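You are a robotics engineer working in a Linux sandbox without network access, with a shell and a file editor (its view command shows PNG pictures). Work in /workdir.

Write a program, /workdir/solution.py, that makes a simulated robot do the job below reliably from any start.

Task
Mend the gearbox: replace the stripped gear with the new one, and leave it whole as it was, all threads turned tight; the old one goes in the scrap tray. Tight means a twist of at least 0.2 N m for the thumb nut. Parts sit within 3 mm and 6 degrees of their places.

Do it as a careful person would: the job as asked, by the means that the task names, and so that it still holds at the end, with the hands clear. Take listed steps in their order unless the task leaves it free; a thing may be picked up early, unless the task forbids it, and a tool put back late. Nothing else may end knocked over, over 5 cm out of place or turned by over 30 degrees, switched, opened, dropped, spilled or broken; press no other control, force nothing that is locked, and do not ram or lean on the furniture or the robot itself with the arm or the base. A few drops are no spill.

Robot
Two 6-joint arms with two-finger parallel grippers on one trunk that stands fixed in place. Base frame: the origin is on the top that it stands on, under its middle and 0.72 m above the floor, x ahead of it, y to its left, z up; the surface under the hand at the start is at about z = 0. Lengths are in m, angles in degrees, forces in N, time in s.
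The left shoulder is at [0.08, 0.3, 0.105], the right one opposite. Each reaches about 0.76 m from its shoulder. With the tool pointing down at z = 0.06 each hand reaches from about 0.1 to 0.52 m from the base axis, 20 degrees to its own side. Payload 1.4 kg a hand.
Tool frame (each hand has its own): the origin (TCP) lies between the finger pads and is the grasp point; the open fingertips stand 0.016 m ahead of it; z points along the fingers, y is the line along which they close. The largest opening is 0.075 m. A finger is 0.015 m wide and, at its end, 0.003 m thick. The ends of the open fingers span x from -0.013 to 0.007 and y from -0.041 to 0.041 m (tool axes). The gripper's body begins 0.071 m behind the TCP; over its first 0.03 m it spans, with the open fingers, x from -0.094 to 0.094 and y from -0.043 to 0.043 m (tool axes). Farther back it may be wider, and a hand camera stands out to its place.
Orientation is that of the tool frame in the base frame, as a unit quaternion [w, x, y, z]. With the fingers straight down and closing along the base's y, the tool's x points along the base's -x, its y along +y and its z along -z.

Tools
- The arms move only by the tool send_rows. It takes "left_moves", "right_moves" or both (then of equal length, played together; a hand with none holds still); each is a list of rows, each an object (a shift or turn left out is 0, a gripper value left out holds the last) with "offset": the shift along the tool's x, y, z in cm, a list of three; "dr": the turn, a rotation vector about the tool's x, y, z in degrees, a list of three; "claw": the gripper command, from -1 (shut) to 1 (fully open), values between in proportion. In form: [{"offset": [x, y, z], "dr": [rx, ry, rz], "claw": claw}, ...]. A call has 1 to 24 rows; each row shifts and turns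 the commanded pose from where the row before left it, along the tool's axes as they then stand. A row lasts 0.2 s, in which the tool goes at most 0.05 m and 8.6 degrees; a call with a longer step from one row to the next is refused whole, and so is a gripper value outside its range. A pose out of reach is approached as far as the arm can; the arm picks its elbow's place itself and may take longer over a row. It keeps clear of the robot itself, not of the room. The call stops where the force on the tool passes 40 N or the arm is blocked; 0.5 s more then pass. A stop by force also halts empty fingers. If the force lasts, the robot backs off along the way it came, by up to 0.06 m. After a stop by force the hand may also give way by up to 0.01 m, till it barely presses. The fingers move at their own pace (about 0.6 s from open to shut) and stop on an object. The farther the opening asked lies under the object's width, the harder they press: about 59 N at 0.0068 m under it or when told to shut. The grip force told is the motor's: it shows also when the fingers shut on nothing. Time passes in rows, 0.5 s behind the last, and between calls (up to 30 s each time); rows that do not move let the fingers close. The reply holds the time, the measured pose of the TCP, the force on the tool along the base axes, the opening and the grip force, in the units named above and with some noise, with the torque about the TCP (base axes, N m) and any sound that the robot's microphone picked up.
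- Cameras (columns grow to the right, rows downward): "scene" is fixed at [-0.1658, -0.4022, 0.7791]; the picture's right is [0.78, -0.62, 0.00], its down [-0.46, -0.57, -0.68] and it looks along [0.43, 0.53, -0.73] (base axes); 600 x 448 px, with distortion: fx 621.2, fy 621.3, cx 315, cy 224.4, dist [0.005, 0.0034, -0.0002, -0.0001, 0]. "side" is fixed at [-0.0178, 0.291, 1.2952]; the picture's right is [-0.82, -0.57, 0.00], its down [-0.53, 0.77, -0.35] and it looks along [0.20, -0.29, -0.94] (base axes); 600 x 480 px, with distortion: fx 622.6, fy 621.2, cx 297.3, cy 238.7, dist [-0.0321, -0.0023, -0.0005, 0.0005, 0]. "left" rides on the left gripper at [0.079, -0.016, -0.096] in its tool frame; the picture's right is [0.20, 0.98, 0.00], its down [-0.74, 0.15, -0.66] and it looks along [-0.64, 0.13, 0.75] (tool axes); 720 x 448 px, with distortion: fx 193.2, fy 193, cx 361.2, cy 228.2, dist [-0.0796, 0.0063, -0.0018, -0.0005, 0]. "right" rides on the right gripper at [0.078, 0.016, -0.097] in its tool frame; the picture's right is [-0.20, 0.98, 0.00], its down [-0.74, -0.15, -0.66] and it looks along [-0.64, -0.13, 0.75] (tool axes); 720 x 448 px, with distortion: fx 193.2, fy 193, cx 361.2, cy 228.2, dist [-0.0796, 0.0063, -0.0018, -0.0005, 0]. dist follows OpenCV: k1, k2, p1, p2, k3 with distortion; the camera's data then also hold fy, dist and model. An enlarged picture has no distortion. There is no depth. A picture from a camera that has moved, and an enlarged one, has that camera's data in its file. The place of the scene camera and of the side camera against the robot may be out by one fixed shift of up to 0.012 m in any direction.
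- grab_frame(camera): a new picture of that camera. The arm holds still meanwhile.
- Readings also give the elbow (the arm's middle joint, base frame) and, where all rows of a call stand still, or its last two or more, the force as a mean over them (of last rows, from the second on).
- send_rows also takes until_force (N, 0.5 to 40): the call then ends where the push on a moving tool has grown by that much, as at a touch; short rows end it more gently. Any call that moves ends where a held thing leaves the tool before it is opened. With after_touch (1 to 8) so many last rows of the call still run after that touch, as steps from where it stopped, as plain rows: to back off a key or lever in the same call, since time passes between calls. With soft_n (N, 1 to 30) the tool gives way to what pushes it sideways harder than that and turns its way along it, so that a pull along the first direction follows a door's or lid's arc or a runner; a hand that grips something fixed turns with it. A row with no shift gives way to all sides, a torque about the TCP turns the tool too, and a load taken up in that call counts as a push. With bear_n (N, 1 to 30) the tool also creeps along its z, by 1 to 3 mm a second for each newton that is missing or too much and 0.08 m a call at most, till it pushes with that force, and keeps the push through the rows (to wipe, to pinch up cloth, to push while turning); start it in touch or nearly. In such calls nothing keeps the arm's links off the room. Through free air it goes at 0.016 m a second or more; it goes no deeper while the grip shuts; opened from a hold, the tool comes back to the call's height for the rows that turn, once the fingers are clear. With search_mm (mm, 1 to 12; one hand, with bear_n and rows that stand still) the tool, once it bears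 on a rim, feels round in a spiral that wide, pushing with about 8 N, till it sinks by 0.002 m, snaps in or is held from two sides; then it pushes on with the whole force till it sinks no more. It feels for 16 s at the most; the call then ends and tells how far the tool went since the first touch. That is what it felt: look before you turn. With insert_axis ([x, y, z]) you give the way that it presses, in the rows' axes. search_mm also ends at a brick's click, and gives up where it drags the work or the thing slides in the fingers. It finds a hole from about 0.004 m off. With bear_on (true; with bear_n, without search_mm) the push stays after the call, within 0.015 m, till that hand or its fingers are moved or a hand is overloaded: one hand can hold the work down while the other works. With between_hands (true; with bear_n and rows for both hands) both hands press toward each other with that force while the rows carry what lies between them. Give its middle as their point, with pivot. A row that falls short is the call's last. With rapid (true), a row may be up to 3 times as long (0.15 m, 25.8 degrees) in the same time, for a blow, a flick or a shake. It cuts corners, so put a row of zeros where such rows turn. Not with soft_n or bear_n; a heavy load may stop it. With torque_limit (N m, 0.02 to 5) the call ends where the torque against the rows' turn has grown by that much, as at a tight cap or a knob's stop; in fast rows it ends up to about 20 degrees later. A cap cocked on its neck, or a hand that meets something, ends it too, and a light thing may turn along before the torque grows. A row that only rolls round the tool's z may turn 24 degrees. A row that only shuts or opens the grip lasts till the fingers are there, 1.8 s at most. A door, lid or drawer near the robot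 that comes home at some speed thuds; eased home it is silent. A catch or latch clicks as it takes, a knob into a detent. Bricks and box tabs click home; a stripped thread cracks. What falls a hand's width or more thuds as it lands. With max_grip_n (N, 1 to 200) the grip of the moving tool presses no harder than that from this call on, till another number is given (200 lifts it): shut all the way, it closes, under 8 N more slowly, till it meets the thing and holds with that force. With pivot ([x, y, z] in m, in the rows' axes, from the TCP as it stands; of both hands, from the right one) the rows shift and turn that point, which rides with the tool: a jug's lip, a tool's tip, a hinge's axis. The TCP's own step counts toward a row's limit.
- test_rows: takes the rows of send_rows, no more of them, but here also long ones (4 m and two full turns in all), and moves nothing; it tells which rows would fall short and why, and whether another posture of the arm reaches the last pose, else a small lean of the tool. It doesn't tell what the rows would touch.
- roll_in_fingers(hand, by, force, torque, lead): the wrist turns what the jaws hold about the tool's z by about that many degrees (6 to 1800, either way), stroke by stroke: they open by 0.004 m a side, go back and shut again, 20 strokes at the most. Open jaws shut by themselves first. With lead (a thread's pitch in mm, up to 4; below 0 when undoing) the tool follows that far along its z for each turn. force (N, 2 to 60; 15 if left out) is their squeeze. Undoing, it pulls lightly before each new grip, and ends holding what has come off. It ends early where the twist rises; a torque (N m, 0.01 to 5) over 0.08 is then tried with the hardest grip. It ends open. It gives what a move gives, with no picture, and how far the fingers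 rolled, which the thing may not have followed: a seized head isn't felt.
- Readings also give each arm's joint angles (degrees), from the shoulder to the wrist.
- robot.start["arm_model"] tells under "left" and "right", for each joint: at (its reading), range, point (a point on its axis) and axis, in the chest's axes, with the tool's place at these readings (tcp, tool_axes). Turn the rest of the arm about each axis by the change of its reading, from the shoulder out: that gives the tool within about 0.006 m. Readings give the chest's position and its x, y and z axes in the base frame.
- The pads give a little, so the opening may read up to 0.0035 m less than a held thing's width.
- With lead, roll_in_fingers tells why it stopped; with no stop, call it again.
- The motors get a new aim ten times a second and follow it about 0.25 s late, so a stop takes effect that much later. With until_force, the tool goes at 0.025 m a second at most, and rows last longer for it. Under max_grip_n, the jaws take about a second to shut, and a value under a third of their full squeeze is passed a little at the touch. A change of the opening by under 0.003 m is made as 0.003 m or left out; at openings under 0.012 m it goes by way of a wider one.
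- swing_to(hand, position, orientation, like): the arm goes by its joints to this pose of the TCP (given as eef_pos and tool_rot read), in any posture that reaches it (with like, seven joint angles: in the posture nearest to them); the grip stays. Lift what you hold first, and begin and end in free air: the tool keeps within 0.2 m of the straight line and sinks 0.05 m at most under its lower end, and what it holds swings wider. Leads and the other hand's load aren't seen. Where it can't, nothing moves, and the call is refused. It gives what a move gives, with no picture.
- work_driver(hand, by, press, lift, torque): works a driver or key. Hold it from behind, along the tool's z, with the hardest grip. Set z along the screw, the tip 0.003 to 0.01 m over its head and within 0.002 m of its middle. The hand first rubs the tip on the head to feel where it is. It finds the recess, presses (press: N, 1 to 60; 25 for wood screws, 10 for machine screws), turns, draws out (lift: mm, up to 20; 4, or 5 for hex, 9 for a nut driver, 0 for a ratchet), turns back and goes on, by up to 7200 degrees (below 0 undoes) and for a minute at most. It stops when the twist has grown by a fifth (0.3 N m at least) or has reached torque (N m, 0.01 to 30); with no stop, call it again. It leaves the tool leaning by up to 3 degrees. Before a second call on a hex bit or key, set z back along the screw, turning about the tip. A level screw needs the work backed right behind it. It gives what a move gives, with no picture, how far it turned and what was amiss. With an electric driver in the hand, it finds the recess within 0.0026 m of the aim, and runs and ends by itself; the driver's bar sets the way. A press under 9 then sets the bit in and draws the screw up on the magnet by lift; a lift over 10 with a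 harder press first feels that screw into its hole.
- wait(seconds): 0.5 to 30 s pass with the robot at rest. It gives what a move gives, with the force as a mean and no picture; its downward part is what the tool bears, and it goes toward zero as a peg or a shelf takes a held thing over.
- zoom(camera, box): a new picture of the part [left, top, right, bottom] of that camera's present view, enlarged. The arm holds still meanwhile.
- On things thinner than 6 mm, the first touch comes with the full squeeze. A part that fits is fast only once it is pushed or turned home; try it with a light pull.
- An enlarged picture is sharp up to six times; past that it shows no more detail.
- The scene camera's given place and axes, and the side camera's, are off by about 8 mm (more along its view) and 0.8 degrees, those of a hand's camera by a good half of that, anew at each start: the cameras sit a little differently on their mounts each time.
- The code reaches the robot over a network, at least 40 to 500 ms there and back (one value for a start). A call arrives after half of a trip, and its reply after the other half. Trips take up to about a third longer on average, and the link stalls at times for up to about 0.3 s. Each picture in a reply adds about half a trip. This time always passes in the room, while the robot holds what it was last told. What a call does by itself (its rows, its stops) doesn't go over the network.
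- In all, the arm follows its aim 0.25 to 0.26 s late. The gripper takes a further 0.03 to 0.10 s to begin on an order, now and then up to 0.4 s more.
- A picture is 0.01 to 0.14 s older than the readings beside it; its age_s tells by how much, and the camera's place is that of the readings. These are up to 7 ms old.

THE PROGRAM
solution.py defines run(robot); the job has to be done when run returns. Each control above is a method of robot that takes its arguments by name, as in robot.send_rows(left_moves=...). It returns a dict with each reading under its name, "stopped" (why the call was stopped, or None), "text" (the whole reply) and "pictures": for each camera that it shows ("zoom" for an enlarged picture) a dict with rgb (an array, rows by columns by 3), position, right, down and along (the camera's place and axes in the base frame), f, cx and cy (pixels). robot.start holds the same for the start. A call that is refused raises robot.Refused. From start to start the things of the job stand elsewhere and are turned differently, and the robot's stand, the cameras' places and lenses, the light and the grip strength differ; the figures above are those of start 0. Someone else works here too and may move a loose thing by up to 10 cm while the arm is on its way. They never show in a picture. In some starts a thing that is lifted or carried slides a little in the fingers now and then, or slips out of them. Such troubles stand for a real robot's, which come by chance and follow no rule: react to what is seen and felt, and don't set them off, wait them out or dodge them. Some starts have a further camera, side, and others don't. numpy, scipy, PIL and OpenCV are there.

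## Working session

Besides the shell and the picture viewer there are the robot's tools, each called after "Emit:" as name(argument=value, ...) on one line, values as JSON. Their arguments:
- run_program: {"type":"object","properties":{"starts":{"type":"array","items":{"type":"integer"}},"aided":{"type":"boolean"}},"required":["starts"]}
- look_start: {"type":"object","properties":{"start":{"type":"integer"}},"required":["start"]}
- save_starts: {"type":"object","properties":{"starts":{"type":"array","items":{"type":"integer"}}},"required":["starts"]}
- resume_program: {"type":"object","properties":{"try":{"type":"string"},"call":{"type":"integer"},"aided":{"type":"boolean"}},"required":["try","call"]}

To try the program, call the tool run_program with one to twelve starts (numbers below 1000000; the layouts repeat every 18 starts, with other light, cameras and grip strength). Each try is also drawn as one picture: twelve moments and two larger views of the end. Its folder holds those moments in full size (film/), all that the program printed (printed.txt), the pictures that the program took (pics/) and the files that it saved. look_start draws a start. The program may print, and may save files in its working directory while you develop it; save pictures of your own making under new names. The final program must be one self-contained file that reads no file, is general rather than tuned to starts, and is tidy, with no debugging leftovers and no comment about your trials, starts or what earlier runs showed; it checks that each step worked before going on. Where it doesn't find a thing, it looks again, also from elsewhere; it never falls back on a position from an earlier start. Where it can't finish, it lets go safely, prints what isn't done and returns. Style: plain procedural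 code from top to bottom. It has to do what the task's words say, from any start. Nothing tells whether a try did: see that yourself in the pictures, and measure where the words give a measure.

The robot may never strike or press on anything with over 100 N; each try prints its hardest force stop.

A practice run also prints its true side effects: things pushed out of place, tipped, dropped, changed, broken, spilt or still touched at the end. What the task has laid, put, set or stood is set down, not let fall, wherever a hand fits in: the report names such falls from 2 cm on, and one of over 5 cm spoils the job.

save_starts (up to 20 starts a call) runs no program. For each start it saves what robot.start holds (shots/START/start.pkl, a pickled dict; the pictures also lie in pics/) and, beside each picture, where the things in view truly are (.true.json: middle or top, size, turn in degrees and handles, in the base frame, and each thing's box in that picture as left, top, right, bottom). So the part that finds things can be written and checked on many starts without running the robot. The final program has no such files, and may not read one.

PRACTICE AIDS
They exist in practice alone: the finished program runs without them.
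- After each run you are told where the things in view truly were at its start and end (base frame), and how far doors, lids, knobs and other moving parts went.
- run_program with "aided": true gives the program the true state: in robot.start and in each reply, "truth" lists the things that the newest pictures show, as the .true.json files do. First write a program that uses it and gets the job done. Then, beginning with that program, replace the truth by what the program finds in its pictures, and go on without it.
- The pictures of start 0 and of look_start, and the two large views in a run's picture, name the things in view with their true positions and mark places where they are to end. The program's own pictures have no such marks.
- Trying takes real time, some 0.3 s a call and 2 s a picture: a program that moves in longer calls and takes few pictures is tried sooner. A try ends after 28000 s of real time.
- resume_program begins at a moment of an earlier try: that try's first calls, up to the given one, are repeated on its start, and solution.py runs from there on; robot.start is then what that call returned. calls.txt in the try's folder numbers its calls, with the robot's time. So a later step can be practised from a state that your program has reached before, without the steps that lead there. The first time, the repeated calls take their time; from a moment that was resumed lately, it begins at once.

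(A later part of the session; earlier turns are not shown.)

```bash
cd /workdir; cat src/e_arm.py
```

```text
# ---------------------------------------------------------------- what the program knows
# The world is a dict. Its filter holds, for each arm, the lasting and the passing error of the six
# joint readings, and then the gearbox's x, y and yaw.

LASTING = np.array([1.5, 1.5, 2., 2., 2., 2.]) * DEG
PASSING = np.array([.15, .15, .2, .4, .4, .4]) * DEG
FRICTION = np.array([.3, .55, .55, .38, .45, .48]) * DEG
STIFFNESS = np.array([80., 80, 80, 10, 10, 10])


class Unfinished(Exception):
    """The job cannot be carried on."""


class Setback(Exception):
    """A step has failed, and may be tried anew."""


class NoWay(Setback):
    """By what is known of the table, no move will do."""


def read_pose(reply, hand):
    w, x, y, z = reply[hand + '_tool_rot']
    return pose(Rotation.from_quat([x, y, z, w]).as_matrix(), reply[hand + '_eef_pos'])


def new_world(robot):
    world = {'robot': robot, 'arms': {}, 'parts': {}, 'state': np.zeros(27), 'heard': '',
             'gearbox': 'lost', 'tray': None, 'leaflet': None, 'free': np.zeros(GRID.shape[:2], bool),
             'kept for cover': None,
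             'doubt': np.diag(np.r_[LASTING, PASSING, LASTING, PASSING, .05, .05, .3] ** 2)}
    for name in KINDS:
        world['parts'][name] = {'where': 'lost' if name == 'new gear' else 'box', 'rise': 0., 'spin': 0.,
                                'T': shift(.25), 'placed': None, 'blocked': 0}
    chest = np.array(robot.start['chest position'])
    for index, hand in enumerate(HANDS):
        model = robot.start['arm_model'][hand]
        axis = np.array(model['axis'])[JOINTS]
        tool = Rotation.from_matrix(np.array(model['tool_axes']).T).as_matrix()
        pic = robot.start['pictures'][hand]
        world['arms'][hand] = {
            'hand': hand, 'slot': 12 * index, 'side': 1 - 2 * index,
            'at': np.radians(model['at'])[JOINTS], 'range': np.radians(model['range'])[JOINTS],
            'point': np.array(model['point'])[JOINTS] + chest, 'tool': pose(tool, model['tcp'] + chest),
            'axis': axis / np.linalg.norm(axis, axis=1, keepdims=True),
            'mount': inv(read_pose(robot.start, hand)) @ camera_pose(pic), 'lens': pic,
            'offset': np.zeros(6), 'bias': np.zeros(6), 'lead': np.zeros(6), 'holds': None, 'synced': False,
            'barred': []}
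    take_readings(world, robot.start)
    for arm in world['arms'].values():
        arm['sent'] = arm['q'].copy()
    return world


def take_readings(world, reply):
    for hand, arm in world['arms'].items():
        q = np.radians(reply[hand + '_joint angles'])[JOINTS]
        T, J = forward(arm, q[None])
        weight = 1 / np.array([1e-4] * 3 + [1.5e-3] * 3)
        A, error = J[0] * weight[:, None], pose_errors(read_pose(reply, hand)[None], T)[0] * weight
        arm['q'] = q + np.linalg.solve(A.T @ A + np.eye(6) / 6e-4 ** 2, A.T @ error)
        arm['opening'] = reply[hand + '_opening']
        arm['force'], arm['torque'] = np.array(reply[hand + '_contact_force']), np.array(reply[hand + '_torque'])


def tool_pose(arm):
    """Where the tool truly is."""
    return tool_at(arm, arm['q'] + arm['offset'])


def giving(arm, q, force):
    """How far the joints give way when a force pushes the tool down."""
    return -np.reshape(force, (-1, 1)) * forward(arm, np.atleast_2d(q))[1][:, 2] / STIFFNESS


def sag(arm, q):
    return giving(arm, q, KINDS[arm['holds']]['weight'] if arm['holds'] else 0.).reshape(q.shape)


def aimed_joints(arm):
    """Where the joints would truly be if they had no friction."""
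    return arm['sent'] + arm['bias'] + arm['offset'] + sag(arm, arm['sent'])


def aim_of(arm):
    return tool_at(arm, aimed_joints(arm))


def box_pose(world):
    return shift(*world['state'][24:26], 0, world['state'][26])


def set_state(world, state, doubt):
    world['state'], world['doubt'] = state, doubt
    for arm in world['arms'].values():
        arm['offset'] = state[arm['slot']:arm['slot'] + 6] + state[arm['slot'] + 6:arm['slot'] + 12]


def let_drift(world, arm, travel):
    """The errors of the readings change as the joints travel."""
    keep, noise = np.ones(27), np.zeros(27)
    slot = arm['slot']
    keep[slot + 6:slot + 12] = np.exp(-(travel + .1 * travel.max()) / (6 * DEG))
    noise[slot + 6:slot + 12] = PASSING ** 2 * (1 - keep[slot + 6:slot + 12] ** 2)
    noise[slot:slot + 6] = (.2 * DEG) ** 2 * travel
    set_state(world, world['state'] * keep, world['doubt'] * np.outer(keep, keep) + np.diag(noise))


def box_may_have_moved(world, distance):
    world['doubt'][24:, 24:] += np.diag([distance, distance, 8 * distance]) ** 2


def learn_from_box(world, arm, q, fit):
    """Updates the filter with the gearbox's pose as the arm's camera saw it from joint readings q."""
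    def expected(state):
        slot = arm['slot']
        camera = tool_at(arm, q + state[slot:slot + 6] + state[slot + 6:slot + 12]) @ arm['mount']
        return untwist(inv(fit['T']) @ inv(camera) @ shift(*state[24:26], 0, state[26]))

    noise = np.linalg.inv(fit['info'] + np.eye(6)) * 2 + np.diag([1e-4] * 3 + [1e-3] * 3) ** 2
    start, state = world['state'], world['state']
    for _ in range(2):
        error = expected(state)
        H = np.stack([(expected(state + v) - error) / 1e-5 for v in np.eye(27) * 1e-5], 1)
        surprise = -error - H @ (start - state)
        if surprise @ np.linalg.solve(H @ world['doubt'] @ H.T + noise, surprise) > 40:
            box_may_have_moved(world, np.linalg.norm(surprise[:3]) + .1 * abs(surprise[5]))
        gain = world['doubt'] @ H.T @ np.linalg.inv(H @ world['doubt'] @ H.T + noise)
        state = start + gain @ surprise
    doubt = world['doubt'] - gain @ H @ world['doubt']
    set_state(world, state, (doubt + doubt.T) / 2)


# ---------------------------------------------------------------- moving

def call(world, name, **arguments):
    reply = getattr(world['robot'], name)(**arguments)
    take_readings(world, reply)
    world['heard'] += str(reply.get('heard') or '')
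    for arm in world['arms'].values():
        held = arm['holds']
        if held and (arm['opening'] < KINDS[held]['width'] - .008 or 'left the tool' in str(reply['stopped'])):
            lost_aim(arm)
            drop_from_hand(world, arm)
    return reply


def drop_from_hand(world, arm):
    name, arm['holds'] = arm['holds'], None
    part = world['parts'][name]
    part['where'], part['T'] = 'lost', tool_pose(arm) @ part['in hand']
    raise Setback('the %s has left the fingers' % name)


def lost_aim(arm):
    arm['sent'], arm['lead'], arm['synced'] = arm['q'].copy(), np.zeros(6), False


def sync(world, arm):
    """Rows only add to the commanded pose; this states it outright where it may have drifted."""
    if arm['synced']:
        return
    arm['sent'], arm['lead'] = np.clip(arm['sent'], *(arm['range'] + [DEG / 2, -DEG / 2]).T), np.zeros(6)
    T = tool_at(arm, arm['sent'])
    x, y, z, w = Rotation.from_matrix(T[:3, :3]).as_quat().tolist()
    try:
        call(world, 'swing_to', hand=arm['hand'], position=T[:3, 3].tolist(), orientation=[w, x, y, z],
             like=np.degrees(np.insert(arm['sent'], 2, 0)).tolist())
    except world['robot'].Refused:
        return
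    arm['synced'] = True


def play(world, arm, route, claw=None, lead=True, **options):
    """Sends a route of joint commands as rows; tells whether it was stopped on the way.

    With lead, each joint's command runs ahead by what its friction takes."""
    route = np.vstack([arm['sent'], route])
    steps = np.diff(route, axis=0)
    most = np.array([.04, 7.6 * DEG]) * (3 if options.get('rapid') else 1)
    ahead = arm['lead']
    fine = [route[0] + ahead]
    for q, step in zip(route, steps):
        ahead = np.clip(ahead + 3 * step, -FRICTION, FRICTION) * lead
        start, end = fine[-1], np.clip(q + step + ahead, *(arm['range'] + [DEG / 4, -DEG / 4]).T)
        move = untwist(inv(tool_at(arm, start)) @ tool_at(arm, end))
        count = 1 + int(max(np.linalg.norm(move.reshape(2, 3), axis=1) / most) / 1.1)
        fine += [start + (end - start) * (k + 1) / count for k in range(count)]
    poses = forward(arm, np.array(fine))[0]
    moves = [untwist(inv(a) @ b) for a, b in zip(poses, poses[1:])]
    rows = [{'offset': (100 * move[:3]).round(5).tolist(), 'dr': (move[3:] / DEG).round(5).tolist()} for move in moves]
    if claw is not None:
        rows[0]['claw'] = claw
    let_drift(world, arm, np.maximum(np.ptp(route, axis=0) - 2 * DEG, np.abs(steps.sum(0))))
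    for first in range(0, len(rows), 24):
        reply = call(world, 'send_rows', **{arm['hand'] + '_moves': rows[first:first + 24]}, **options)
        if 'would meet' in reply['text']:
            lost_aim(arm)
            arm['barred'].append(poses[-1])
            raise Setback('the robot itself is in the way of the %s hand' % arm['hand'])
        if reply['stopped']:
            lost_aim(arm)
            return True
    arm['sent'], arm['lead'] = route[-1], fine[-1] - route[-1]
    return False


def commands_for(arm, q):
    return np.clip(q - arm['offset'] - arm['bias'] - sag(arm, q), *(arm['range'] + [DEG / 2, -DEG / 2]).T)


def on_the_way(arm, q0, q1, start, goal, share):
    """True joint angles along a straight line, which bends round the arm's own foot."""
    between = q0 + (q1 - q0) * share
    poses = forward(arm, between)[0]
    poses[:, :3, 3] = start[:3, 3] + (goal[:3, 3] - start[:3, 3]) * share
    away = poses[:, :2, 3] - arm['point'][0, :2]
    bend = min(.16, *(np.linalg.norm(T[:2, 3] - arm['point'][0, :2]) for T in (start, goal)))
    poses[:, :2, 3] += away * np.maximum(0, bend / np.linalg.norm(away, axis=1, keepdims=True) - 1)
    return inverse(arm, poses, between, DEG / 2)[0]


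def route_through(arm, goals, pace):
    """Joint commands for straight lines through true tool poses, at pace m/s."""
    q, start, route = aimed_joints(arm), aim_of(arm), []
    for goal in goals:
        end = inverse(arm, [goal], margin=DEG / 2)[0][0]
        length = np.linalg.norm(goal[:3, 3] - start[:3, 3])
        count = 1 + int(max(length / (.2 * pace), np.abs(end - q).max() / (7 * DEG)))
        share = np.arange(1, count + 1)[:, None] / count
        route.append(commands_for(arm, on_the_way(arm, q, end, start, goal, share)))
        q, start = end, goal
    return np.vstack(route)


def glide(world, arm, *goals, pace=.15, claw=None, **options):
    sync(world, arm)
    return play(world, arm, route_through(arm, goals, pace), claw, **options)


def go(world, arm, *goals, pace=.15, claw=None):
    """A glide through free air."""
    if glide(world, arm, *goals, pace=pace, claw=claw):
        raise Setback('the %s hand has met something' % arm['hand'])
    arm['bias'] += .1 * np.clip(arm['q'] + arm['offset'] - aimed_joints(arm), -.6 * DEG, .6 * DEG) - .1 * arm['bias']


def quiver(size, count):
    """A fading tremor of the joints, which works their friction off."""
    return size * np.array([(1 - k / count) * (-1) ** k for k in range(count + 1)])[:, None] * [.7, 1, -1, 1, 1, 1]


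def settle(world, arm, goal, size=1.5 * DEG, count=14):
    sync(world, arm)
    route = route_through(arm, [goal], .1)
    if play(world, arm, np.vstack([route, route[-1] + quiver(size, count)]), lead=False):
        raise Setback('the %s hand has met something' % arm['hand'])
    arm['bias'] += .5 * np.clip(arm['q'] + arm['offset'] - aimed_joints(arm), -DEG, DEG)


def pushing(arm, goals, force):
    """Joint commands that push down with this force when the tool is held at these poses."""
    q = inverse(arm, goals, arm['q'] + arm['offset'], DEG / 2)[0]
    return commands_for(arm, q + giving(arm, q, force))


def claw_for(opening):
    return float(np.clip(2 * opening / .075 - 1, -1, 1))


def set_jaws(world, arm, opening, **options):
    call(world, 'send_rows', **{arm['hand'] + '_moves': [{'claw': claw_for(opening)}]}, **options)


# ---------------------------------------------------------------- looking with a hand camera

def zoom_on(world, arm, points):
    """An enlarged picture of points that are given in the tool's frame."""
    lens = arm['lens']
    height, width = lens['rgb'].shape[:2]
    pixels = np.clip(project(lens, apply(inv(arm['mount']), points)), [110, 4], [width - 110, height - 4])
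    low, high = pixels.min(0), pixels.max(0)
    size = np.array([1, height / width]) * np.clip(max((high - low) * [1, width / height]) + 16, width / 6, width)
    corner = np.clip((low + high - size) / 2, 0, [width, height] - size)
    box = np.r_[corner, corner + size].round().astype(int).tolist()
    pic = world['robot'].zoom(camera=arm['hand'], box=box)['pictures']['zoom']
    pic['q'] = arm['q'].copy()
    return pic


def hand_body(arm):
    return hand_shape(arm['opening'], 1.2), inv(arm['mount'])


def locate_camera(world, arm):
    """Finds the camera's true place in the tool's frame from the fingers at two openings."""
    given = inv(arm['mount'])
    ray = given[:3, 3] / np.linalg.norm(given[:3, 3])
    for _ in range(4):
        shots = []
        for opening in (.075, .03):
            set_jaws(world, arm, opening)
            shape = finger_shape(arm['opening'])
            shots.append((zoom_on(world, arm, edges_of(shape, None)[0]), shape))
        guesses = [shift(*ray * depth + [side, 0, 0]) @ given
                   for side in (0, -.012, .012) for depth in (0, -.007, .007, -.014, .014)]
        for span in (.018, .002):
            fits = [find_shape(pic, shape, guesses, [], [.01] * 3 + [.006] * 3, span) for pic, shape in shots]
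            guesses = [pose(given[:3, :3], fit['T'][:3, 3]) for fit in fits]
        if min(fit['share'] for fit in fits) > .62 and np.linalg.norm(guesses[0] - guesses[1]) < .002:
            information = np.diag(1 / np.array([.006] * 3 + [.005] * 3) ** 2) + sum(fit['info'] for fit in fits)
            pull = sum(fit['info'] @ untwist(inv(given) @ fit['T']) for fit in fits)
            arm['mount'] = inv(given @ twist(np.linalg.solve(information, pull)))
            return
        glide(world, arm, shift(-.02, 0, .01) @ aim_of(arm) @ shift(yaw=-.3 * arm['side']))
    raise Unfinished('the %s camera does not show its fingers' % arm['hand'])


def box_shape(world, skip=()):
    shape = list(BASE)
    for name, part in world['parts'].items():
        if part['where'] == 'box' and name not in skip:
            shape += seated(KINDS[name]['body'], raised(KINDS[name]['seat'], part['rise']))
    return shape


def seat_pose(world, name):
    return box_pose(world) @ KINDS[name]['seat'] @ shift(yaw=world['parts'][name]['spin'])


def part_pose(world, name):
    part = world['parts'][name]
    return raised(seat_pose(world, name), part['rise']) if part['where'] == 'box' else part['T']


def bodies_at_rest(world, frame, skip=()):
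    """The gearbox and the parts on the table, with their poses in this frame."""
    bodies = [(KINDS[name]['body'], inv(frame) @ part['T'])
              for name, part in world['parts'].items() if name not in skip and part['where'] == 'table']
    if 'gearbox' not in skip and world['gearbox'] == 'found':
        bodies.append((box_shape(world, skip), inv(frame) @ box_pose(world)))
    return bodies


def bodies_around(world, arm, skip=()):
    """What may hide things from the arm's camera."""
    bodies = [hand_body(arm)] + bodies_at_rest(world, tool_pose(arm) @ arm['mount'], skip)
    if arm['holds'] and arm['holds'] not in skip:
        bodies.append((KINDS[arm['holds']]['body'], inv(arm['mount']) @ world['parts'][arm['holds']]['in hand']))
    return bodies


def is_screened(world, arm, name, point, poses):
    """At which of these tool poses something else stands between the camera and the part at this point."""
    return hidden((poses @ arm['mount'])[:, :3, 3] - point, bodies_at_rest(world, shift(*point), [name]))


def look_at_box(world, arm, without=(), widen=True, guess=None):
    """Refines where the gearbox is against the hand; tells whether it is seen there."""
    shape, box = box_shape(world, without), box_pose(world) if guess is None else guess
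    pic = zoom_on(world, arm, apply(inv(tool_pose(arm)) @ box, skin_of(shape)))
    expected = inv(tool_pose(arm) @ arm['mount']) @ box
    others = bodies_around(world, arm, ['gearbox'])
    others += [(KINDS[name]['body'], expected @ raised(KINDS[name]['seat'], world['parts'][name]['rise']))
               for name in without]
    span = .008 if widen else .003
    fit = find_shape(pic, shape, [expected], others, [span] * 3 + [4 * span] * 3, span)
    trusted = fit['share'] > .45 and guess is None
    for attempt in range(3 * widen):
        if fit['share'] > .62:
            break
        around = fit['T'] if attempt else expected
        guesses = [shift(*around[:3, 3] * farther) @ around @ shift(yaw=angle * DEG)
                   for farther, angle in ((0, -6), (0, 6), (-.04, 0), (.04, 0), (-.08, 0), (.08, 0))]
        other = find_shape(pic, shape, guesses, others, [.02] * 3 + [.1] * 3, .03)
        if other['good'] > 1.05 * fit['good']:
            fit, trusted = other, False
        elif attempt or trusted:
            break
    if not (trusted or fit['share'] > .53) or fit['good'] < 80:
        return False
    learn_from_box(world, arm, arm['q'], fit)
    return True


def check_box(world, arm):
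    if not look_at_box(world, arm):
        world['gearbox'] = 'lost'
        raise Setback('the gearbox is not where it was')


def part_shape(name, fallen):
    return KINDS[name]['body'] + KINDS[name]['detail'] + KINDS[name]['fallen'] * int(fallen)


def fit_part(pic, name, guess, others, spread, span, fallen=False):
    """Fits a part, trying the turns at which its teeth, lobes or flats may stand."""
    period = KINDS[name]['period']
    turns = [0, -.25, .25, .5] if KINDS[name]['detail'] or fallen and period < np.pi else [0]
    fits = [find_shape(pic, part_shape(name, fallen), [guess @ shift(yaw=k * period)], others, spread, span)
            for k in turns]
    return max(fits + [dict(fits[0], score=fits[0]['score'] + .02)], key=lambda fit: fit['score'])


def look_in_hand(world, arm):
    """Refines how the held part sits in the fingers; tells whether it is seen there."""
    name = arm['holds']
    part, others = world['parts'][name], [hand_body(arm)]
    pic = zoom_on(world, arm, apply(part['in hand'], skin_of(KINDS[name]['body'])))
    guess, fallen = inv(arm['mount']) @ part['in hand'], tilt_of(part['in hand']) < 145 * DEG
    fit = fit_part(pic, name, guess, others, [.002] * 3 + [2 * DEG] * 2 + [.3], .003, fallen)
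    if fit['share'] < .6:
        slid = [inv(arm['mount']) @ twist([0, 0, z, 0, angle * DEG, 0]) @ part['in hand']
                for z in (0, .004) for angle in (0, -8, 8)]
        fits = [fit_part(pic, name, T, others, [.004] * 3 + [6 * DEG] * 2 + [.3], .008, fallen) for T in slid]
        fit = max(fits + [dict(fit, score=fit['score'] + .05)], key=lambda fit: fit['score'])
    if fit['share'] < (.33 if fallen else .4):
        return False
    part['in hand'] = arm['mount'] @ fit['T']
    return True


def upright(T):
    return shift(*T[:3, 3], yaw_of(T))


def is_tipped(T):
    return tilt_of(T) > DEG


def look_at_part(world, arm, name, span=.018):
    """Refines where a loose part is; tells whether it is seen there."""
    part, tipped = world['parts'][name], is_tipped(world['parts'][name]['T'])
    camera = tool_pose(arm) @ arm['mount']
    skin = skin_of(KINDS[name]['body'])
    skin = skin + span * np.sign(skin - KINDS[name]['waist']) * [1, 1, tipped]
    pic = zoom_on(world, arm, apply(inv(tool_pose(arm)) @ part['T'], skin))
    spread = [span / 2] * 3 + [3 * DEG] * 2 if tipped else [span, span, .003, DEG, DEG]
    fit = fit_part(pic, name, inv(camera) @ part['T'], bodies_around(world, arm, [name]),
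                   spread + [.05 if name == 'cover' else .3], span, tipped)
    if fit['share'] < (.33 if tipped else .45):
        return False
    part['T'] = camera @ fit['T'] if tipped else upright(camera @ fit['T'])
    return True


def look_at_seat(world, arm, name, rises=(0, -.003, .003, .007)):
    """Measures how high a part stands over its seat; tells whether it is seen there."""
    part, kind = world['parts'][name], KINDS[name]
    if not look_at_box(world, arm, [name], name != 'cover') and name != 'cover':
        return False
    seat = seat_pose(world, name)
    skin = skin_of(kind['body'])
    skin = skin + .004 * np.sign(skin) + [0, 0, part['rise']]
    pic = zoom_on(world, arm, apply(inv(tool_pose(arm)) @ seat, np.vstack([skin, skin + [0, 0, max(rises)]])))
    seat = inv(tool_pose(arm) @ arm['mount']) @ seat
    others = bodies_around(world, arm, [name])
    spread = [.0005, .0005, .004, DEG / 2, DEG / 2, .3 if kind['detail'] else .01]
    fits = [fit_part(pic, name, seat @ shift(z=part['rise'] + z), others, spread, .001) for z in rises]
    fit = max(fits, key=lambda fit: fit['score'])
    if fit['share'] < .45 or (inv(seat) @ fit['T'])[2, 3] < -.0025:
        return False
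    part['rise'] = (inv(seat) @ fit['T'])[2, 3]
    say('rise', name, part['rise'] * 1000, fit['share'])
    return True


def shaft_turn(world, arm):
    """The turn at which the output shaft's flats stand, if they are seen."""
    shaft = box_pose(world) @ shift(X_RED * MM)
    pic = zoom_on(world, arm, apply(inv(tool_pose(arm)) @ shaft, np.vstack([circle(.015, .07), circle(.015, .1)])))
    guess = inv(tool_pose(arm) @ arm['mount']) @ shaft
    fit = find_shape(pic, SHAFT_HEX + [drum(5.4, 75, 92)], [guess @ shift(yaw=k * 10 * DEG) for k in range(6)],
                     bodies_around(world, arm, ['gearbox']), [.001] * 3 + [.002] * 2 + [.3], .001)
    return yaw_of(inv(guess) @ fit['T']) if fit['share'] > .4 else None
```

```bash
cd /workdir; cat t22.py; python3 t22.py 043 2>&1 | head -120; cat tr.sh st.sh rs.sh; cat dev/debug.py dev/full.py
```

```text
import sys,glob,pickle,re,numpy as np
for d in sorted(glob.glob('/workdir/runs/%s*'%sys.argv[1])):
    log=pickle.load(open(d+'/log.pkl','rb')); R={e['n']:e for e in log if 'reply' in e}
    lines=open(d+'/trace.txt').read().split('\n'); name=None; out=[]
    for l in lines:
        if '=====' in l:
            if out: print(d[-3:],name[11:16],' '.join(out[-11:]))
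            name=l.split('===== ')[1]; out=[]; y0=None
        m=re.match(r'\[(\d+) \d+s\] turned ([\d.]+) (\S+) (\S+) (\w+) \[(?:np.float64\()?([-\d.e]*)',l)
        if m and m.group(6):
            n=int(m.group(1)); s='%d'%(100*float(m.group(6)))
            if n+1 in R and R[n+1]['call']=='zoom':
                T=R[n+1]['reply']['truth']; b=[t for t in T if t['name']=='gearbox base']; h='left' if 'left_moves' in R[n]['args'] else 'right'; p=np.array(R[n]['reply'][h+'_eef_pos'])
                nut=min([t for t in T if t['name']=='thumb nut'],key=lambda t:np.linalg.norm(t['centre']-p),default=None)
                if b and nut:
                    y=nut['yaw']-b[0]['yaw']
                    if y0 is None: y0,b0=y,b[0]['yaw']
                    s+='@%d'%(-((y-y0+180)%360-180))+('b%d'%(b[0]['yaw']-b0) if b[0]['yaw']!=b0 else '')
            out.append(s)
230 motor 11 8@0 12@3 11@6 12@9 20@11 24@13b-1 23@15b-2 21@16b-4 36 36@24b-10
230 spool 6 0 7 15 13@0 19@2 37@5 31@8 28@10 35@13 44@14b-1
231 motor -3 3 1 19 10@0 20@3 25@6 32@8 41@10 35@13 36@16
231 spool 0 1 6 13 7@0 9@2 26 35@17 37@20 39@21 49@22
232 motor -3 6 12 15@0 19@3 19@6 24@9 36@11 31@14 40@16 48@19
232 spool 3 12 9@0 13@3 16@5 15@8 30@11 34@12 31@15 68 58@28
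233 motor 0 0 0 3 26 27@0 27@2 27@5 27@7 41@9 53@11
233 spool 0 2 3 -1 2 3 10 34 35@0 40@3 43@6
234 motor 21 48@0 33@2
234 spool 1 7 13 22@0 16@3 19@6 24@8 29@11 34@14 37@16 45@18
235 motor 3 3 20 20@0 13@1 20@4 25@6 30@9 35@11 38@14 53@16
235 spool 1 0 1 -1 1 7 18 27@0 24@3 39@5 43@8
236 motor 0 -4 0 3 6 21 27@0 36@3 30@5 39@8 46@10
236 spool 4 3 4 7 19 24@0 25@3 27@5 34@8 37@9b-1 40@11b-2
237 motor 6 12 23@0 13@3 17@6 21@8 21 46@21 27@21 24@21 61@22
237 spool 3 -1 3 -3 5 24 33@0 32@3 34@5 34@8 55@10
#!/bin/bash
# tr.sh [run prefix] : trace without the noise
R=$(ls -d /workdir/runs/${1}* | tail -1); echo $R; grep -v -e 'CHECKPOINT $' -e 'zoom ' -e '^\[[0-9 s]*\] send_rows *$' $R/trace.txt | cut -c1-${2:-170}
#!/bin/bash
# st.sh run : one block per start with the notable events
for d in /workdir/runs/${1}*; do echo "## $(basename $d) last: $(grep '=====' $d/trace.txt | tail -1)"; grep -B${2:-0} -e SETBACK -e REFUSED -e Error -e 'left the tool' -e thud -e crack $d/trace.txt | cut -c1-150 | head -${3:-8}; done
#!/bin/bash
# rs.sh run : the story of the rescues
for d in /workdir/runs/${1}*; do echo "## $(basename $d)"; grep -e '=====' -e TRUTH -e RESULT -e SETBACK -e UNFIN -e FOUND -e 'PICK UP' -e 'PUT UP' -e Error -e 'File' -e '] grip' ${2:+-e "$2"} $d/trace.txt | sed -e 's/\(\.[0-9][0-9]\)[0-9]\{3,\}/\1/g' -e 's/ [0-9]*s\]/]/' | cut -c1-140; done


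# ======== development hooks
import pickle, time, os
from PIL import Image
np.set_printoptions(precision=2, suppress=True, linewidth=200)
UNIT = np.array([1000] * 3 + [1 / DEG] * 3)
DBG = {'n': 0, 'log': [], 'time': 0, 'pics': 0, 'text': ''}


def say(*a):
    with open('trace.txt', 'a') as f:
        print('[%d %.0fs]' % (DBG['n'], DBG['time']), *a, file=f)


def spy(robot, first=0):
    DBG['n'] = first

    class Spy:
        Refused = robot.Refused
        start = robot.start

        def __getattr__(self, name):
            def method(**k):
                DBG['n'] += 1
                try:
                    r = getattr(robot, name)(**k)
                except robot.Refused as e:
                    say('REFUSED', name, e)
                    raise
                DBG['time'] = r.get('time', DBG['time'])
                DBG['text'] = r['text']
                extra = [l for l in r['text'].split('\n') if not l.startswith((' ', 'time', 'left_', 'right_', 'chest', 'taken', 'left joints', 'right joints'))]
                if r['stopped'] or any(extra) and name not in ('zoom', 'grab_frame'):
                    say(name, (r['stopped'] or '')[:110], '|'.join(extra)[:300])
                for p in r.get('pictures', {}).values():
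                    p['n'] = DBG['n']
                    p['file'] = 'p%04d.png' % DBG['n']
                    Image.fromarray(p['rgb']).save(p['file'], compress_level=1)
                DBG['log'].append({'n': DBG['n'], 'call': name, 'args': k, 'reply': {a: b for a, b in r.items() if a not in ('pictures', 'text')}})
                return r
            return method
    return Spy()


def lean(pic):
    return {k: v for k, v in pic.items() if k not in ('rgb', 'tones', 'grain', 'colours')}


_find_shape = find_shape


def find_shape(pic, shape, guesses, others, spread, span):
    import sys
    fit = _find_shape(pic, shape, guesses, others, spread, span)
    f = sys._getframe(1)
    who = f.f_code.co_name
    if who in ('fit_part', '<listcomp>') and (who == 'fit_part' or f.f_back.f_code.co_name == 'fit_part') or DBG.get('quiet'):
        return fit
    note_fit(who, pic, shape, fit, guesses)
    return fit


_fit_part = fit_part


def fit_part(pic, name, guess, *a, **k):
    import sys
    fit = _fit_part(pic, name, guess, *a, **k)
    f = sys._getframe(1)
    f = f.f_back if f.f_code.co_name == '<listcomp>' else f
    if not DBG.get('quiet'):
        note_fit(f.f_code.co_name + ':' + name, pic, KINDS[name]['body'] + KINDS[name]['detail'], fit, [guess])
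    return fit


def note_fit(who, pic, shape, fit, guesses):
    w = DBG.get('world')
    if 'n' in pic:
        say('  fit', who, 'p%d' % pic['n'], 'share %.2f good %d' % (fit['share'], fit['good']), untwist(inv(guesses[0]) @ fit['T']) * UNIT)
        DBG['log'].append({'n': DBG['n'], 'fit': who, 'shape': [f for f in shape], 'pic': lean(pic), 'T': fit['T'], 'guess': guesses[0], 'share': fit['share'], 'info': fit['info'],
                           'inbox': [n for n, p in w['parts'].items() if p['where'] == 'box'] if w else [],
                           'arms': {h: {k: (v.copy() if hasattr(v, 'copy') else v) for k, v in a.items() if k in ('q', 'offset', 'mount', 'opening', 'holds', 'sent')} for h, a in w['arms'].items()} if w else {},
                           'inhand': {n: p['in hand'].copy() for n, p in w['parts'].items() if p['where'] == 'hand'} if w else {},
                           'box': box_pose(w) if w else None})


def checkpoint(world, tag=''):
    say('CHECKPOINT', tag)
    pickle.dump({k: v for k, v in world.items() if k != 'robot'}, open('ck%d.pkl' % DBG['n'], 'wb'))


def restore(robot, folder, n):
    world = pickle.load(open('/workdir/runs/%s/ck%d.pkl' % (folder, n), 'rb'))
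    world['robot'] = spy(robot, n)
    DBG['world'] = world
    for a in world["arms"].values(): a.setdefault("lead", np.zeros(6)); a.setdefault("barred", [])
    return world


def snap(world, point, half=.07, camera='scene'):
    p = world['first'][camera]
    c = apply(inv(camera_pose(p)), point)
    u = project(p, c)
    h = half * p['f'] / c[2]
    world['robot'].zoom(camera=camera, box=[int(u[0] - h), int(u[1] - h * .75), int(u[0] + h), int(u[1] + h * .75)])
    say('  snap', camera)


def dump():
    pickle.dump(DBG['log'], open('log.pkl', 'wb'))


def note_examined(world, name, view, pic, place, others, fits):
    import sys
    things = obstacles(world, ['leaflet', 'tray'])
    for f in fits[:1] + [f for f in fits if abs(f['pose'][:3, 2] @ fits[0]['pose'][:3, 2]) < .9 or name not in ('collar', 'spacer') and f['pose'][:3, 2] @ fits[0]['pose'][:3, 2] < .9][:1]:
        T = f['pose']
        say('  any way', name, 'p%d' % pic['n'], 'tilt %.0f share %.2f merit %.0f low %.0f clear %.0f colour %.2f' % (
            tilt_of(T) / DEG, f['share'], f['merit'], heights_of(name, T)[0] * 1000, 1000 * clearance(T, KINDS[name]['body'], things), f['colour']), T[:3, 3] * 1000)
    truth = [t for e in DBG['log'][-40:] if 'reply' in e and e['n'] == view['pic']['n'] for t in e['reply'].get('truth') or []]
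    DBG['log'].append({'n': DBG['n'], 'examined': name, 'view': lean(view['pic']), 'pic': lean(pic), 'camera': view_pose(view), 'place': place, 'others': others,
                       'T': fits[0]['T'], 'truth': truth, 'hiding': view['hiding']})


_bring, _run, _new_world = bring, run, new_world


def bring(world, name, place):
    say('=====', name, place)
    checkpoint(world, '%s %s' % (name, place))
    _bring(world, name, place)


def new_world(robot):
    DBG['world'] = _new_world(robot)
    return DBG['world']


def run(robot):
    try:
        _run(spy(robot))
    except Exception:
        import traceback; say(traceback.format_exc())
    finally:
        dump()
```

```bash
cd /workdir; cat src/f_plan.py src/c_parts.py
```

```text
# ---------------------------------------------------------------- planning

POSTS = [(0, 0, .03, .4)] + [(.06, y, r, top) for y in (-.3, .3) for r, top in ((.08, .12), (.035, .26))]
STAND = [np.vstack([circle(r, z, x) + [0, y, 0] for z in np.arange(0, top + .01, .02)]) for x, y, r, top in POSTS]
STAND += [np.vstack([line([[x, -240, z], [x, 240, z]], 15.)['points'] for x in (50, 55) for z in (0, 20, 40, 60)])]
FIXTURES = np.vstack(STAND)
HOPELESS = 60


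def known_things(world):
    """Points on each thing whose place is known."""
    things = {}
    if world['gearbox'] == 'found':
        things['gearbox'] = apply(box_pose(world), skin_of(BASE))
    for name, part in world['parts'].items():
        if part['where'] == 'table' or part['where'] == 'box' and world['gearbox'] == 'found':
            things[name] = apply(part_pose(world, name), skin_of(KINDS[name]['body']))
    for name, points in (('tray', TRAY), ('leaflet', LEAFLET)):
        if world[name] is not None:
            things[name] = apply(world[name], points)
    return things


def obstacles(world, skip=()):
    return np.vstack([FIXTURES] + [points for name, points in known_things(world).items() if name not in skip])


def clearance(T, shape, points):
    """How far the shape's solids are at least from the points."""
    local = apply(inv(T), points[np.linalg.norm(points[:, :2] - T[:2, 3], axis=1) < .17])
    return min((local @ feature['planes'][:, :3].T + feature['planes'][:, 3]).max(1).min(initial=.1)
               for feature in shape if 'planes' in feature)


def hand_clearance(T, q, hand, points):
    """The same for the hand's solids and the wrist's motor, whose side depends on the last joint."""
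    return min(clearance(T, hand, points), clearance(T @ shift(-.044, yaw=q[5]), WRIST, points))


def grasp_pose(name, yaw, pitch):
    """The tool's pose in the part's frame."""
    height = KINDS[name]['tip'] + .004 + .004 * abs(np.sin(pitch))
    return pointing_down(0, 0, height, yaw, pitch) @ shift(0 if name in NUTS else -.001, 0, -.012)


def is_barred(arm, poses):
    """Which poses are much like one that the arm could not take."""
    barred = np.zeros(len(poses), bool)
    for T in arm['barred']:
        error = pose_errors(poses, T[None])
        barred |= (np.linalg.norm(error[:, :2], axis=1) < .02) & (np.linalg.norm(error[:, 3:], axis=1) < 15 * DEG)
    return barred


def tall_things(points):
    """The points of the leaflet's upper part, which the hand gives a wider berth."""
    return points[(points[:, 2] > .135) & (points[:, 0] > .1)]


def pose_costs(arm, poses, opening, lift, points, floor=0.):
    """The cost of having the tool at each of these poses, and up to lift above them."""
    cost = 1e3 * (is_barred(arm, poses) | (lowest_of_hand(poses, opening) < floor))
    for height in (lift, 0):
        q, error = inverse(arm, raised(poses, height), margin=DEG)
        q = q - arm['offset']
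        spare = np.minimum(q - arm['range'][:, 0], arm['range'][:, 1] - q).min(1) / DEG
        cost += np.maximum(0, 6 - spare) ** 2 / 8 + 3 * np.linalg.norm(error[:, 3:], axis=1) / DEG
        cost += 1e3 * (np.linalg.norm(error[:, :3], axis=1) > .001) + np.maximum(0, 35 - q[:, 2] / DEG) / 4
    hand, tall = whole_hand(opening), tall_things(points)
    for i in np.flatnonzero(cost < HOPELESS):
        gap = hand_clearance(poses[i], q[i], hand, points) / MM
        cost[i] += max(0, 8 - gap) ** 2 / 12 + 1e3 * (gap < 0)
        cost[i] += max(0, 35 - hand_clearance(poses[i], q[i], hand, tall) / MM) ** 2 / 70
    return cost + 5 * np.linalg.norm(poses[:, :2, 3] - arm['point'][0, :2], axis=1)


def on_pin(world, name, T):
    """Whether the pose is on the way down to the part's own seat."""
    place = (inv(seat_pose(world, name)) @ T)[:3, 3]
    return np.linalg.norm(place[:2]) < .004 and place[2] > -.004


def end_costs(world, arm, name, T, grasps):
    """The cost of each grasp where the part is taken or put, at T."""
    kind, poses = KINDS[name], T @ np.array(grasps)
    opening, points = kind['width'] + .016, obstacles(world, [name])
    if np.linalg.norm(T[:2, 3] - arm['point'][0, :2]) > .64:
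        return np.full(len(poses), 1e3)
    if not on_pin(world, name, T):
        blind = is_screened(world, arm, name, waist_of(name, T), poses)
        floor = heights_of(name, T)[0] - (.004 if is_tipped(T) else .001)
        return pose_costs(arm, poses, opening, .03, points, floor) + 12 * blind
    if name in NUTS:
        return np.full(len(poses), 20 / (np.ptp(stroke_of(world, arm, name)) + .01))
    across = 1.5 * (poses[:, :2, 0] @ box_pose(world)[:2, 0]) ** 2
    return pose_costs(arm, poses, opening, kind['entry'] - kind['seat'][2, 3] + .012, points) + across


def over_nut(world, name, yaw, rise=None):
    foot = raised(box_pose(world) @ KINDS[name]['seat'], world['parts'][name]['rise'] if rise is None else rise)
    return pointing_down(*foot[:3, 3], yaw) @ shift(-.001, 0, -KINDS[name]['tip'] - .016)


def stroke_of(world, arm, name):
    """The widest span of tool turns over which the arm can work the nut."""
    away = (box_pose(world) @ KINDS[name]['seat'])[:2, 3] - arm['point'][0, :2]
    yaws = np.arctan2(away[1], away[0]) + np.arange(-130, 131, 4) * DEG
    poses = np.array([over_nut(world, name, yaw, 0.) for yaw in yaws])
    joints, error = inverse(arm, raised(poses, .007), margin=1.5 * DEG)
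    hand, points = whole_hand(.036), obstacles(world, [name])
    tall = tall_things(points)
    fine = (np.linalg.norm(error[:, :3], axis=1) < .0005) & (np.linalg.norm(error[:, 3:], axis=1) < DEG)
    fine &= ~is_barred(arm, poses)
    fine &= np.array([hand_clearance(T, q, hand, points) > .001 and hand_clearance(T, q, hand, tall) > .015
                      for T, q in zip(poses, joints)])
    ends = np.flatnonzero(np.diff(np.r_[0, fine, 0])).reshape(-1, 2)
    return max(((yaws[a], yaws[b - 1]) for a, b in ends), key=np.ptp, default=(0, 0))


def spin_costs(world, name, goal, spins):
    """The cost of putting the part at goal turned by these spins."""
    kind = KINDS[name]
    if name == 'cover':
        return np.where(np.abs(wrap(spins)) < DEG, 0, 1e3)
    if kind['free'] or not on_pin(world, name, goal):
        return .3 * np.abs(wrap(spins))
    return np.where(np.abs(wrap(spins, kind['period'])) < DEG, 6. * (np.abs(wrap(spins)) > DEG), 1e3)


def plan_move(world, name, start, goal, hands=HANDS, known=None):
    """The best way to carry a part from start to goal, as (cost, arm, grasp). known keeps the ends' costs."""
    yaws = np.arange(0, 360, 180 if name == 'cover' else 10) * DEG
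    known = {} if known is None else known
    best = (np.inf, None, None)
    pitches = [0, 6, -6, 12, -12, 20, -20, 28, -28, 36, 44]
    if on_pin(world, name, start) or on_pin(world, name, goal):
        pitches = pitches[:1 if name in NUTS else -2]
    for along, pitch in itertools.product([0, .035, -.035] if name == 'cover' else [0], pitches):
        grasps = [shift(along) @ grasp_pose(name, yaw, pitch * DEG) for yaw in yaws]
        for hand in hands:
            cost = abs(pitch) / 3 + 200 * abs(along) + spin_costs(world, name, goal, yaws[None] - yaws[:, None])
            for T, shape in ((start, (-1, 1)), (goal, (1, -1))):
                key = hand, along, pitch, T.tobytes()
                if cost.min() < min(best[0] - 2, HOPELESS) and key not in known:
                    known[key] = end_costs(world, world['arms'][hand], name, T, grasps)
                cost = cost + known.get(key, np.full(1, 1e3)).reshape(shape)
            if cost.min() < best[0]:
                best = (cost.min(), world['arms'][hand], grasps[cost.min(1).argmin()])
    return best


def plan_put(world, arm, goal):
    """The goal, turned as the arm best reaches it with the part as it is held."""
    name = arm['holds']
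    spins = np.arange(0, 360, 10) * DEG
    grasps = [shift(yaw=spin) @ inv(world['parts'][name]['in hand']) for spin in spins]
    cost = end_costs(world, arm, name, goal, grasps) + spin_costs(world, name, goal, spins)
    return goal @ shift(yaw=spins[cost.argmin()])


def free_spots(world, name, hands):
    """Places on the table where the part could stand, within these arms' reach, the handiest first."""
    kind, start = KINDS[name], part_pose(world, name)
    cells = GRID[::3, ::3].reshape(-1, 2)
    reach = np.array([np.linalg.norm(cells - world['arms'][hand]['point'][0, :2], axis=1) for hand in hands])
    usable = ((reach > .16) & (reach < .46)).all(0) & (cells[:, 0] > .09)
    cells, reach = cells[usable], reach[:, usable].max(0)
    things = known_things(world)
    things['stand'] = FIXTURES
    if world['kept for cover'] is not None and name != 'cover':
        things['kept'] = apply(world['kept for cover'], skin_of(COVER))
    things.pop(name, None)
    wishes = {'leaflet': .1, 'motor': .075, 'gearbox': .05, 'new gear': .045}
    room = cv2.distanceTransform(world['free'].astype(np.uint8), cv2.DIST_L2, 5) * CELL
    trees = {other: cKDTree(points[:, :2]) for other, points in things.items()}
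    spots = []
    for yaw in np.arange(0, 360, 15) * DEG if name == 'cover' else [0]:
        spine = np.outer(np.linspace(-.11, .11, 9) if name == 'cover' else [0], [np.cos(yaw), np.sin(yaw)])
        points, radius = cells[:, None] + spine, .028 if name == 'cover' else kind['radius']
        index = np.round((points - GRID[0, 0]) / CELL).astype(int).clip(0, np.array(room.shape) - 1)
        cost = 1e3 * (room[index[..., 0], index[..., 1]].min(1) < radius + .008)
        cost += 12 * np.linalg.norm(cells - start[:2, 3], axis=1) + 60 * np.maximum(0, reach - .36)
        cost += 60 * np.maximum(0, .2 - reach) + (name == 'cover') * abs(wrap(yaw - yaw_of(start)))
        for other, tree in trees.items():
            gap = tree.query(points)[0].min(1) - radius
            wish = max(wishes.get(other, .035), .085 * (name == 'motor'))
            cost += 1e3 * (gap < .4 * wish) + 12 * np.maximum(0, 1 - gap / wish) ** 2
        spots += [(cost[i], shift(*cells[i], 0, yaw)) for i in np.flatnonzero(cost < 1e3)]
    chosen = []
    for cost, T in sorted(spots, key=lambda spot: spot[0]):
        if all(np.abs(T - other)[:2] @ [.03, .03, 0, 1] @ [1, 1] > .04 for _, other in chosen):
            chosen.append((cost, T))
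            if len(chosen) == 8:
                break
    return chosen


def plan_parking(world, name, onward=None, hands=HANDS):
    """The best way to stand a part on the table, as (cost, arm, grasp, spot); onward is where it goes next."""
    start, known, best = part_pose(world, name), {}, (np.inf, None, None, None)
    for reaching in [[hand] for hand in hands] if onward is None else [HANDS]:
        for cost, spot in free_spots(world, name, reaching):
            if cost < best[0]:
                move, arm, grasp = plan_move(world, name, start, spot, hands if onward is not None else reaching, known)
                cost += move if onward is None else move + plan_move(world, name, spot, onward, HANDS, known)[0]
                best = min(best, (cost, arm, grasp, spot), key=lambda plan: plan[0])
    return best


def way_clearance(world, arm, ends, opening, points):
    """How near the hand, or what it holds, comes to anything between two poses."""
    q = inverse(arm, ends, margin=DEG / 2)[0]
    count = 2 + int(max(np.linalg.norm(ends[1][:3, 3] - ends[0][:3, 3]) / .015, np.ptp(q, axis=0).max() / (8 * DEG)))
    joints = on_the_way(arm, *q, *ends, np.linspace(0, 1, count)[:, None])
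    poses, hand, name = forward(arm, joints)[0], whole_hand(opening), arm['holds']
    gaps = [hand_clearance(T, q, hand, points) for T, q in zip(poses, joints)] + list(lowest_of_hand(poses, opening))
    for T in poses @ world['parts'][name]['in hand'] if name else []:
        gaps += [clearance(T, KINDS[name]['body'], points), heights_of(name, T)[0]]
    return min(gaps)


def travel(world, arm, goal, opening=None, lowest=0., halt=False):
    """Up, across and down to the goal, as low as the way is clear; with halt it ends over the goal."""
    arm['synced'] = False
    sync(world, arm)
    start, points = aim_of(arm), obstacles(world)
    tops = np.arange(max(start[2, 3] - .03 * (start[2, 3] > .16), goal[2, 3], lowest), .27, .008)
    best = (-np.inf, None)
    for top in tops if len(tops) else [start[2, 3]]:
        ends = [raised(T, max(0, top - T[2, 3])) for T in (start, goal)]
        gap = way_clearance(world, arm, ends, max(arm['opening'], opening or 0), points)
        best = max(best, (gap - .05 * top, ends), key=lambda way: way[0])
        if gap > .017:
            break
    stops = best[1] + [goal] * (not halt)
    stops = [T for before, T in zip([start] + stops, stops) if np.abs(T - before).max() > .002] or [stops[-1]]
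    say('travel', best[0] * 1000, best[1][1][:3, 3] * 1000)
    go(world, arm, *stops, claw=None if opening is None else claw_for(opening))


def rest_pose(arm):
    return pointing_down(.2, .4 * arm['side'], .18, .5 * arm['side'])


def take_turn(world, arm):
    """Gets the other arm out of the way."""
    for other in world['arms'].values():
        if other is not arm and np.linalg.norm(aim_of(other)[:3, 3] - rest_pose(other)[:3, 3]) > .03:
            travel(world, other, rest_pose(other))


# ---------------------------------------------------------------- the parts
# The gearbox's x axis runs from the motor to the spool; each part's origin is the middle of its foot.

X_NUT, X_MOTOR, X_BLUE, X_GREEN, X_RED = 112., -67., -24.5, 18., 60.5


def toothed(profile, count, z, step):
    """An outline that repeats a profile of (angle in degrees, radius) count times."""
    corners = [[r * np.cos(a), r * np.sin(a), z] for k in range(count)
               for a, r in ((angle * DEG + 2 * np.pi * k / count, r) for angle, r in profile)]
    return line(corners, step, True)


BASE = [frame(129.6, 39.6, 14.3), slab(130, 40, 0, 14),
        ring(27.6, 23.1, X_RED, 72), drum(27.3, 14, 22.4, X_RED), flank(8.8, 26, 53, X_RED),
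        drum(8.9, 22, 55, X_RED), drum(7.3, 55, 74.5, X_RED), drum(5.8, 75, 93, X_RED),
        ring(8, 24.2, X_BLUE, 24), drum(8, 14, 24, X_BLUE)]
for x_pin in (-X_NUT, X_NUT):
    BASE += [flank(8, 16, 54, x_pin), ring(7.9, 56.7, x_pin, 32), ring(4.2, 56.7, x_pin, 24),
             ring(2, 76.7, x_pin, 16), drum(7.9, 14, 56, x_pin), drum(2.7, 56, 76, x_pin)]
for x_pin in (X_BLUE, X_GREEN):
    BASE += [ring(3, 63.7, x_pin, 20), ring(4.1, 62.1, x_pin, 24), flank(4, 26, 60, x_pin),
             drum(4, 14, 62.4, x_pin)]
SHAFT_HEX = [line(circle(4.2, 94.5, count=6), 1., True), line(circle(6.3, 92, count=6), 1., True)]
SHAFT_HEX += [line([corner, corner + [0, 0, 14]], 1.5) for corner in circle(6.3, 77, count=6)]

COVER = [frame(127.8, 23.7, 7.4, cut=4.6), frame(127.9, 24.1, 0.9, cut=4.6), slab(128, 24, 0.4, 7.2),
         frame(23.5, 23.5, 14.1, X_MOTOR, 3), frame(23.4, 23.4, 7.4, X_MOTOR, 3),
         slab(22.6, 22.6, 7, 13.8, X_MOTOR), ring(8.7, 7.5, X_RED, 32),
         ring(5.5, 7.5, X_BLUE, 24), ring(5.5, 7.5, X_GREEN, 24)]
SPOOL = [ring(21, 25.7, count=64), ring(21.1, 18.6), ring(21.1, 0.6), drum(21, 19, 25.4), drum(21, 0.5, 3.5),
         drum(17, 3.5, 19)]
SPOOL_HEX = [line(circle(6.8, 25.7, count=6), 1., True)]
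MOTOR = [ring(16.6, 93.1), flank(17.1, 50, 91), ring(17.1, 85.8), ring(17.1, 75.1), ring(17.1, 57.4),
         drum(16.6, 47, 92.8), drum(17, 47, 92), slab(18.4, 18.4, 29.5, 46.3), drum(3, 11, 29), drum(12, 0, 11)]
MOTOR_BLOCK = [frame(18.8, 18.8, 46.3, cut=2, step=2.5), frame(18.6, 18.6, 29.5, cut=2, step=1.2)]
MOTOR_BLOCK += [line([[x, y, 31], [x, y, 45]], 1.2) for x in (-18.6, 18.6) for y in (-18.6, 18.6)]
COLLAR = [ring(11.9, 10), ring(11.8, 0.7), ring(8.4, 10.5), flank(11.8, 1.5, 9), drum(11.9, 0.8, 9.9)]
SPACER = [ring(8.1, 9.7), ring(8.1, 0.4), ring(5.3, 10.3, count=32), flank(8, 1.5, 9), drum(7.9, 0.7, 10.2)]
NUT = [ring(3.4, 14.5, count=24), drum(12.2, 4.4, 13.9), drum(7.9, .5, 4.4)]
NUT_LOBES = [toothed(((0, 13.6), (7, 12.4), (15.5, 12.4)), 16, 14.5, 1.2)]
GEAR = [ring(9, 30.8), ring(5.3, 31.4, count=32), flank(8.8, 21, 30), ring(27.6, 19.3, count=120),
        drum(8.9, 19, 30.8), drum(27.3, 10, 18.8), drum(9.4, .6, 10), rim(14, 0)]

# What a part shows besides when it does not stand upright.
SPOOL_FALLEN = [ring(20.9, 3.3), flank(21, 19, 25.4), flank(21, .4, 3.2), flank(17.2, 5, 17),
                line(circle(6.6, .3, count=6), 1., True), line(circle(8, 0, count=6), 1., True)]
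MOTOR_FALLEN = [flank(3, 12, 28), flank(13.7, 1, 10)]
NUT_FALLEN = [toothed(((0, 13.7), (9, 12.6), (13.5, 12.6)), 16, 4.4, 1.2), flank(13.1, 5.5, 13.5), flank(8, .5, 4),
              ring(8.1, 0, count=64), ring(3.3, .3, count=24), rim(13.5, 4.4, 14.4)]
GEAR_FALLEN = [ring(27.2, 10, count=120), ring(5.3, .6, count=32), rim(31.8, 10, 19),
               toothed(((0, 14.4), (6.6, 11.7), (7.6, 9.5), (22.4, 9.5), (23.4, 11.7)), 12, .6, 1.2)]
GEAR_FALLEN += [line([tip, tip + [0, 0, 7]], 1.2) for tip in circle(13.9, 2.5, count=12)]

TRAY = np.vstack([frame(75, 55, z, step=8.)['points'] for z in (10, 30)])
LEAFLET = np.array([[x, y, z] for z in np.linspace(0, .265, 19) for x in np.linspace(-.21, .21, 22)
                    for y in ([.4 * z, .193 - .33 * z] if abs(x) > .2 else [.4 * z])])


def part_kind(body, fallen, colours, seat, entry, width, tip, waist, height, girth=None, radius=None, weight=.3,
              detail=(), period=360, free=True):
    """seat: x and z in the gearbox. entry: height of its foot when it comes clear of the gearbox.
    width and tip: its thickness and the fingertips' height where it is gripped standing; girth and waist: the
    same when it has fallen over. detail: edges that repeat every period degrees. free: any turn about z will do."""
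    return {'body': body, 'fallen': fallen, 'detail': list(detail), 'period': period * DEG, 'free': free,
            'colours': colours, 'seat': shift(seat[0] * MM, 0, seat[1] * MM), 'entry': entry * MM,
            'width': width * MM, 'tip': tip * MM, 'girth': (girth or width) * MM, 'waist': np.array([0, 0, waist * MM]),
            'height': height * MM, 'radius': (radius or (girth or width) / 2) * MM, 'weight': weight}


def nut_kind(x, tip):
    return part_kind(NUT, NUT_FALLEN, ['yellow'], (x, 63), entry=77, width=27.5, tip=tip, waist=9, height=14,
                     weight=.4, detail=NUT_LOBES, period=22.5)


def gear_kind(colour, seat):
    return part_kind(GEAR, GEAR_FALLEN, [colour], seat, entry=64, width=18, tip=23, waist=14.5, height=31, girth=64,
                     period=30)


KINDS = {
    'spool': part_kind(SPOOL, SPOOL_FALLEN, ['grey', 'yellow'], (X_RED, 75), entry=94.5, width=42, tip=9, waist=19,
                       height=26, detail=SPOOL_HEX, period=60, free=False),
    'motor': part_kind(MOTOR, MOTOR_FALLEN, ['black', 'yellow', 'grey'], (X_MOTOR, 34), entry=70, width=34, tip=58,
                       waist=66, height=96, radius=27, weight=2.6, detail=MOTOR_BLOCK, period=90, free=False),
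    'collar': part_kind(COLLAR, [ring(8.4, -.3)], ['yellow'], (X_RED, 63), entry=94.5, width=24, tip=3, waist=5,
                        height=10, weight=.1),
    'nut by the motor': nut_kind(-X_NUT, 8),
    'nut by the spool': nut_kind(X_NUT, 5),
    'cover': part_kind(COVER, [], ['grey', 'black'], (0, 56), entry=94.5, width=48.6, tip=1, waist=4, height=14,
                       radius=130, weight=1.9, free=False),
    'spacer': part_kind(SPACER, [ring(5.3, -.2, count=32)], ['black'], (X_GREEN, 45), entry=64, width=15.8, tip=3.5,
                        waist=5, height=10, weight=0),
    'blue gear': gear_kind('blue', (X_BLUE, 24)),
    'stripped gear': gear_kind('dull green', (X_GREEN, 14)),
    'new gear': gear_kind('green', (X_GREEN, 14)),
}
NUTS = ('nut by the motor', 'nut by the spool')
SNAPPING = ('motor', 'spool')


def seated(shape, seat):
    """A part's shape in the gearbox's frame."""
    move = seat[:3, 3]
    moved = []
    for feature in shape:
        feature = dict(feature)
        for key in ('points', 'skin', 'corners'):
            if key in feature:
                feature[key] = feature[key] + move
        if 'flank' in feature:
            feature['flank'] = feature['flank'] + [0, move[2], move[2], move[0]]
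        if 'planes' in feature:
            planes = feature['planes']
            feature['planes'] = np.c_[planes[:, :3], planes[:, 3] - planes[:, :3] @ move]
        moved.append(feature)
    return moved


def skin_of(shape):
    return np.vstack([feature['skin'] for feature in shape if 'skin' in feature])


def heights_of(name, T):
    """The heights of the part's lowest and highest points at the pose T."""
    z = apply(T, skin_of(KINDS[name]['body'] + KINDS[name]['fallen']))[:, 2]
    return (T[2, 3] if tilt_of(T) < DEG else z.min()), z.max()


def waist_of(name, T):
    return apply(T, KINDS[name]['waist'])
```

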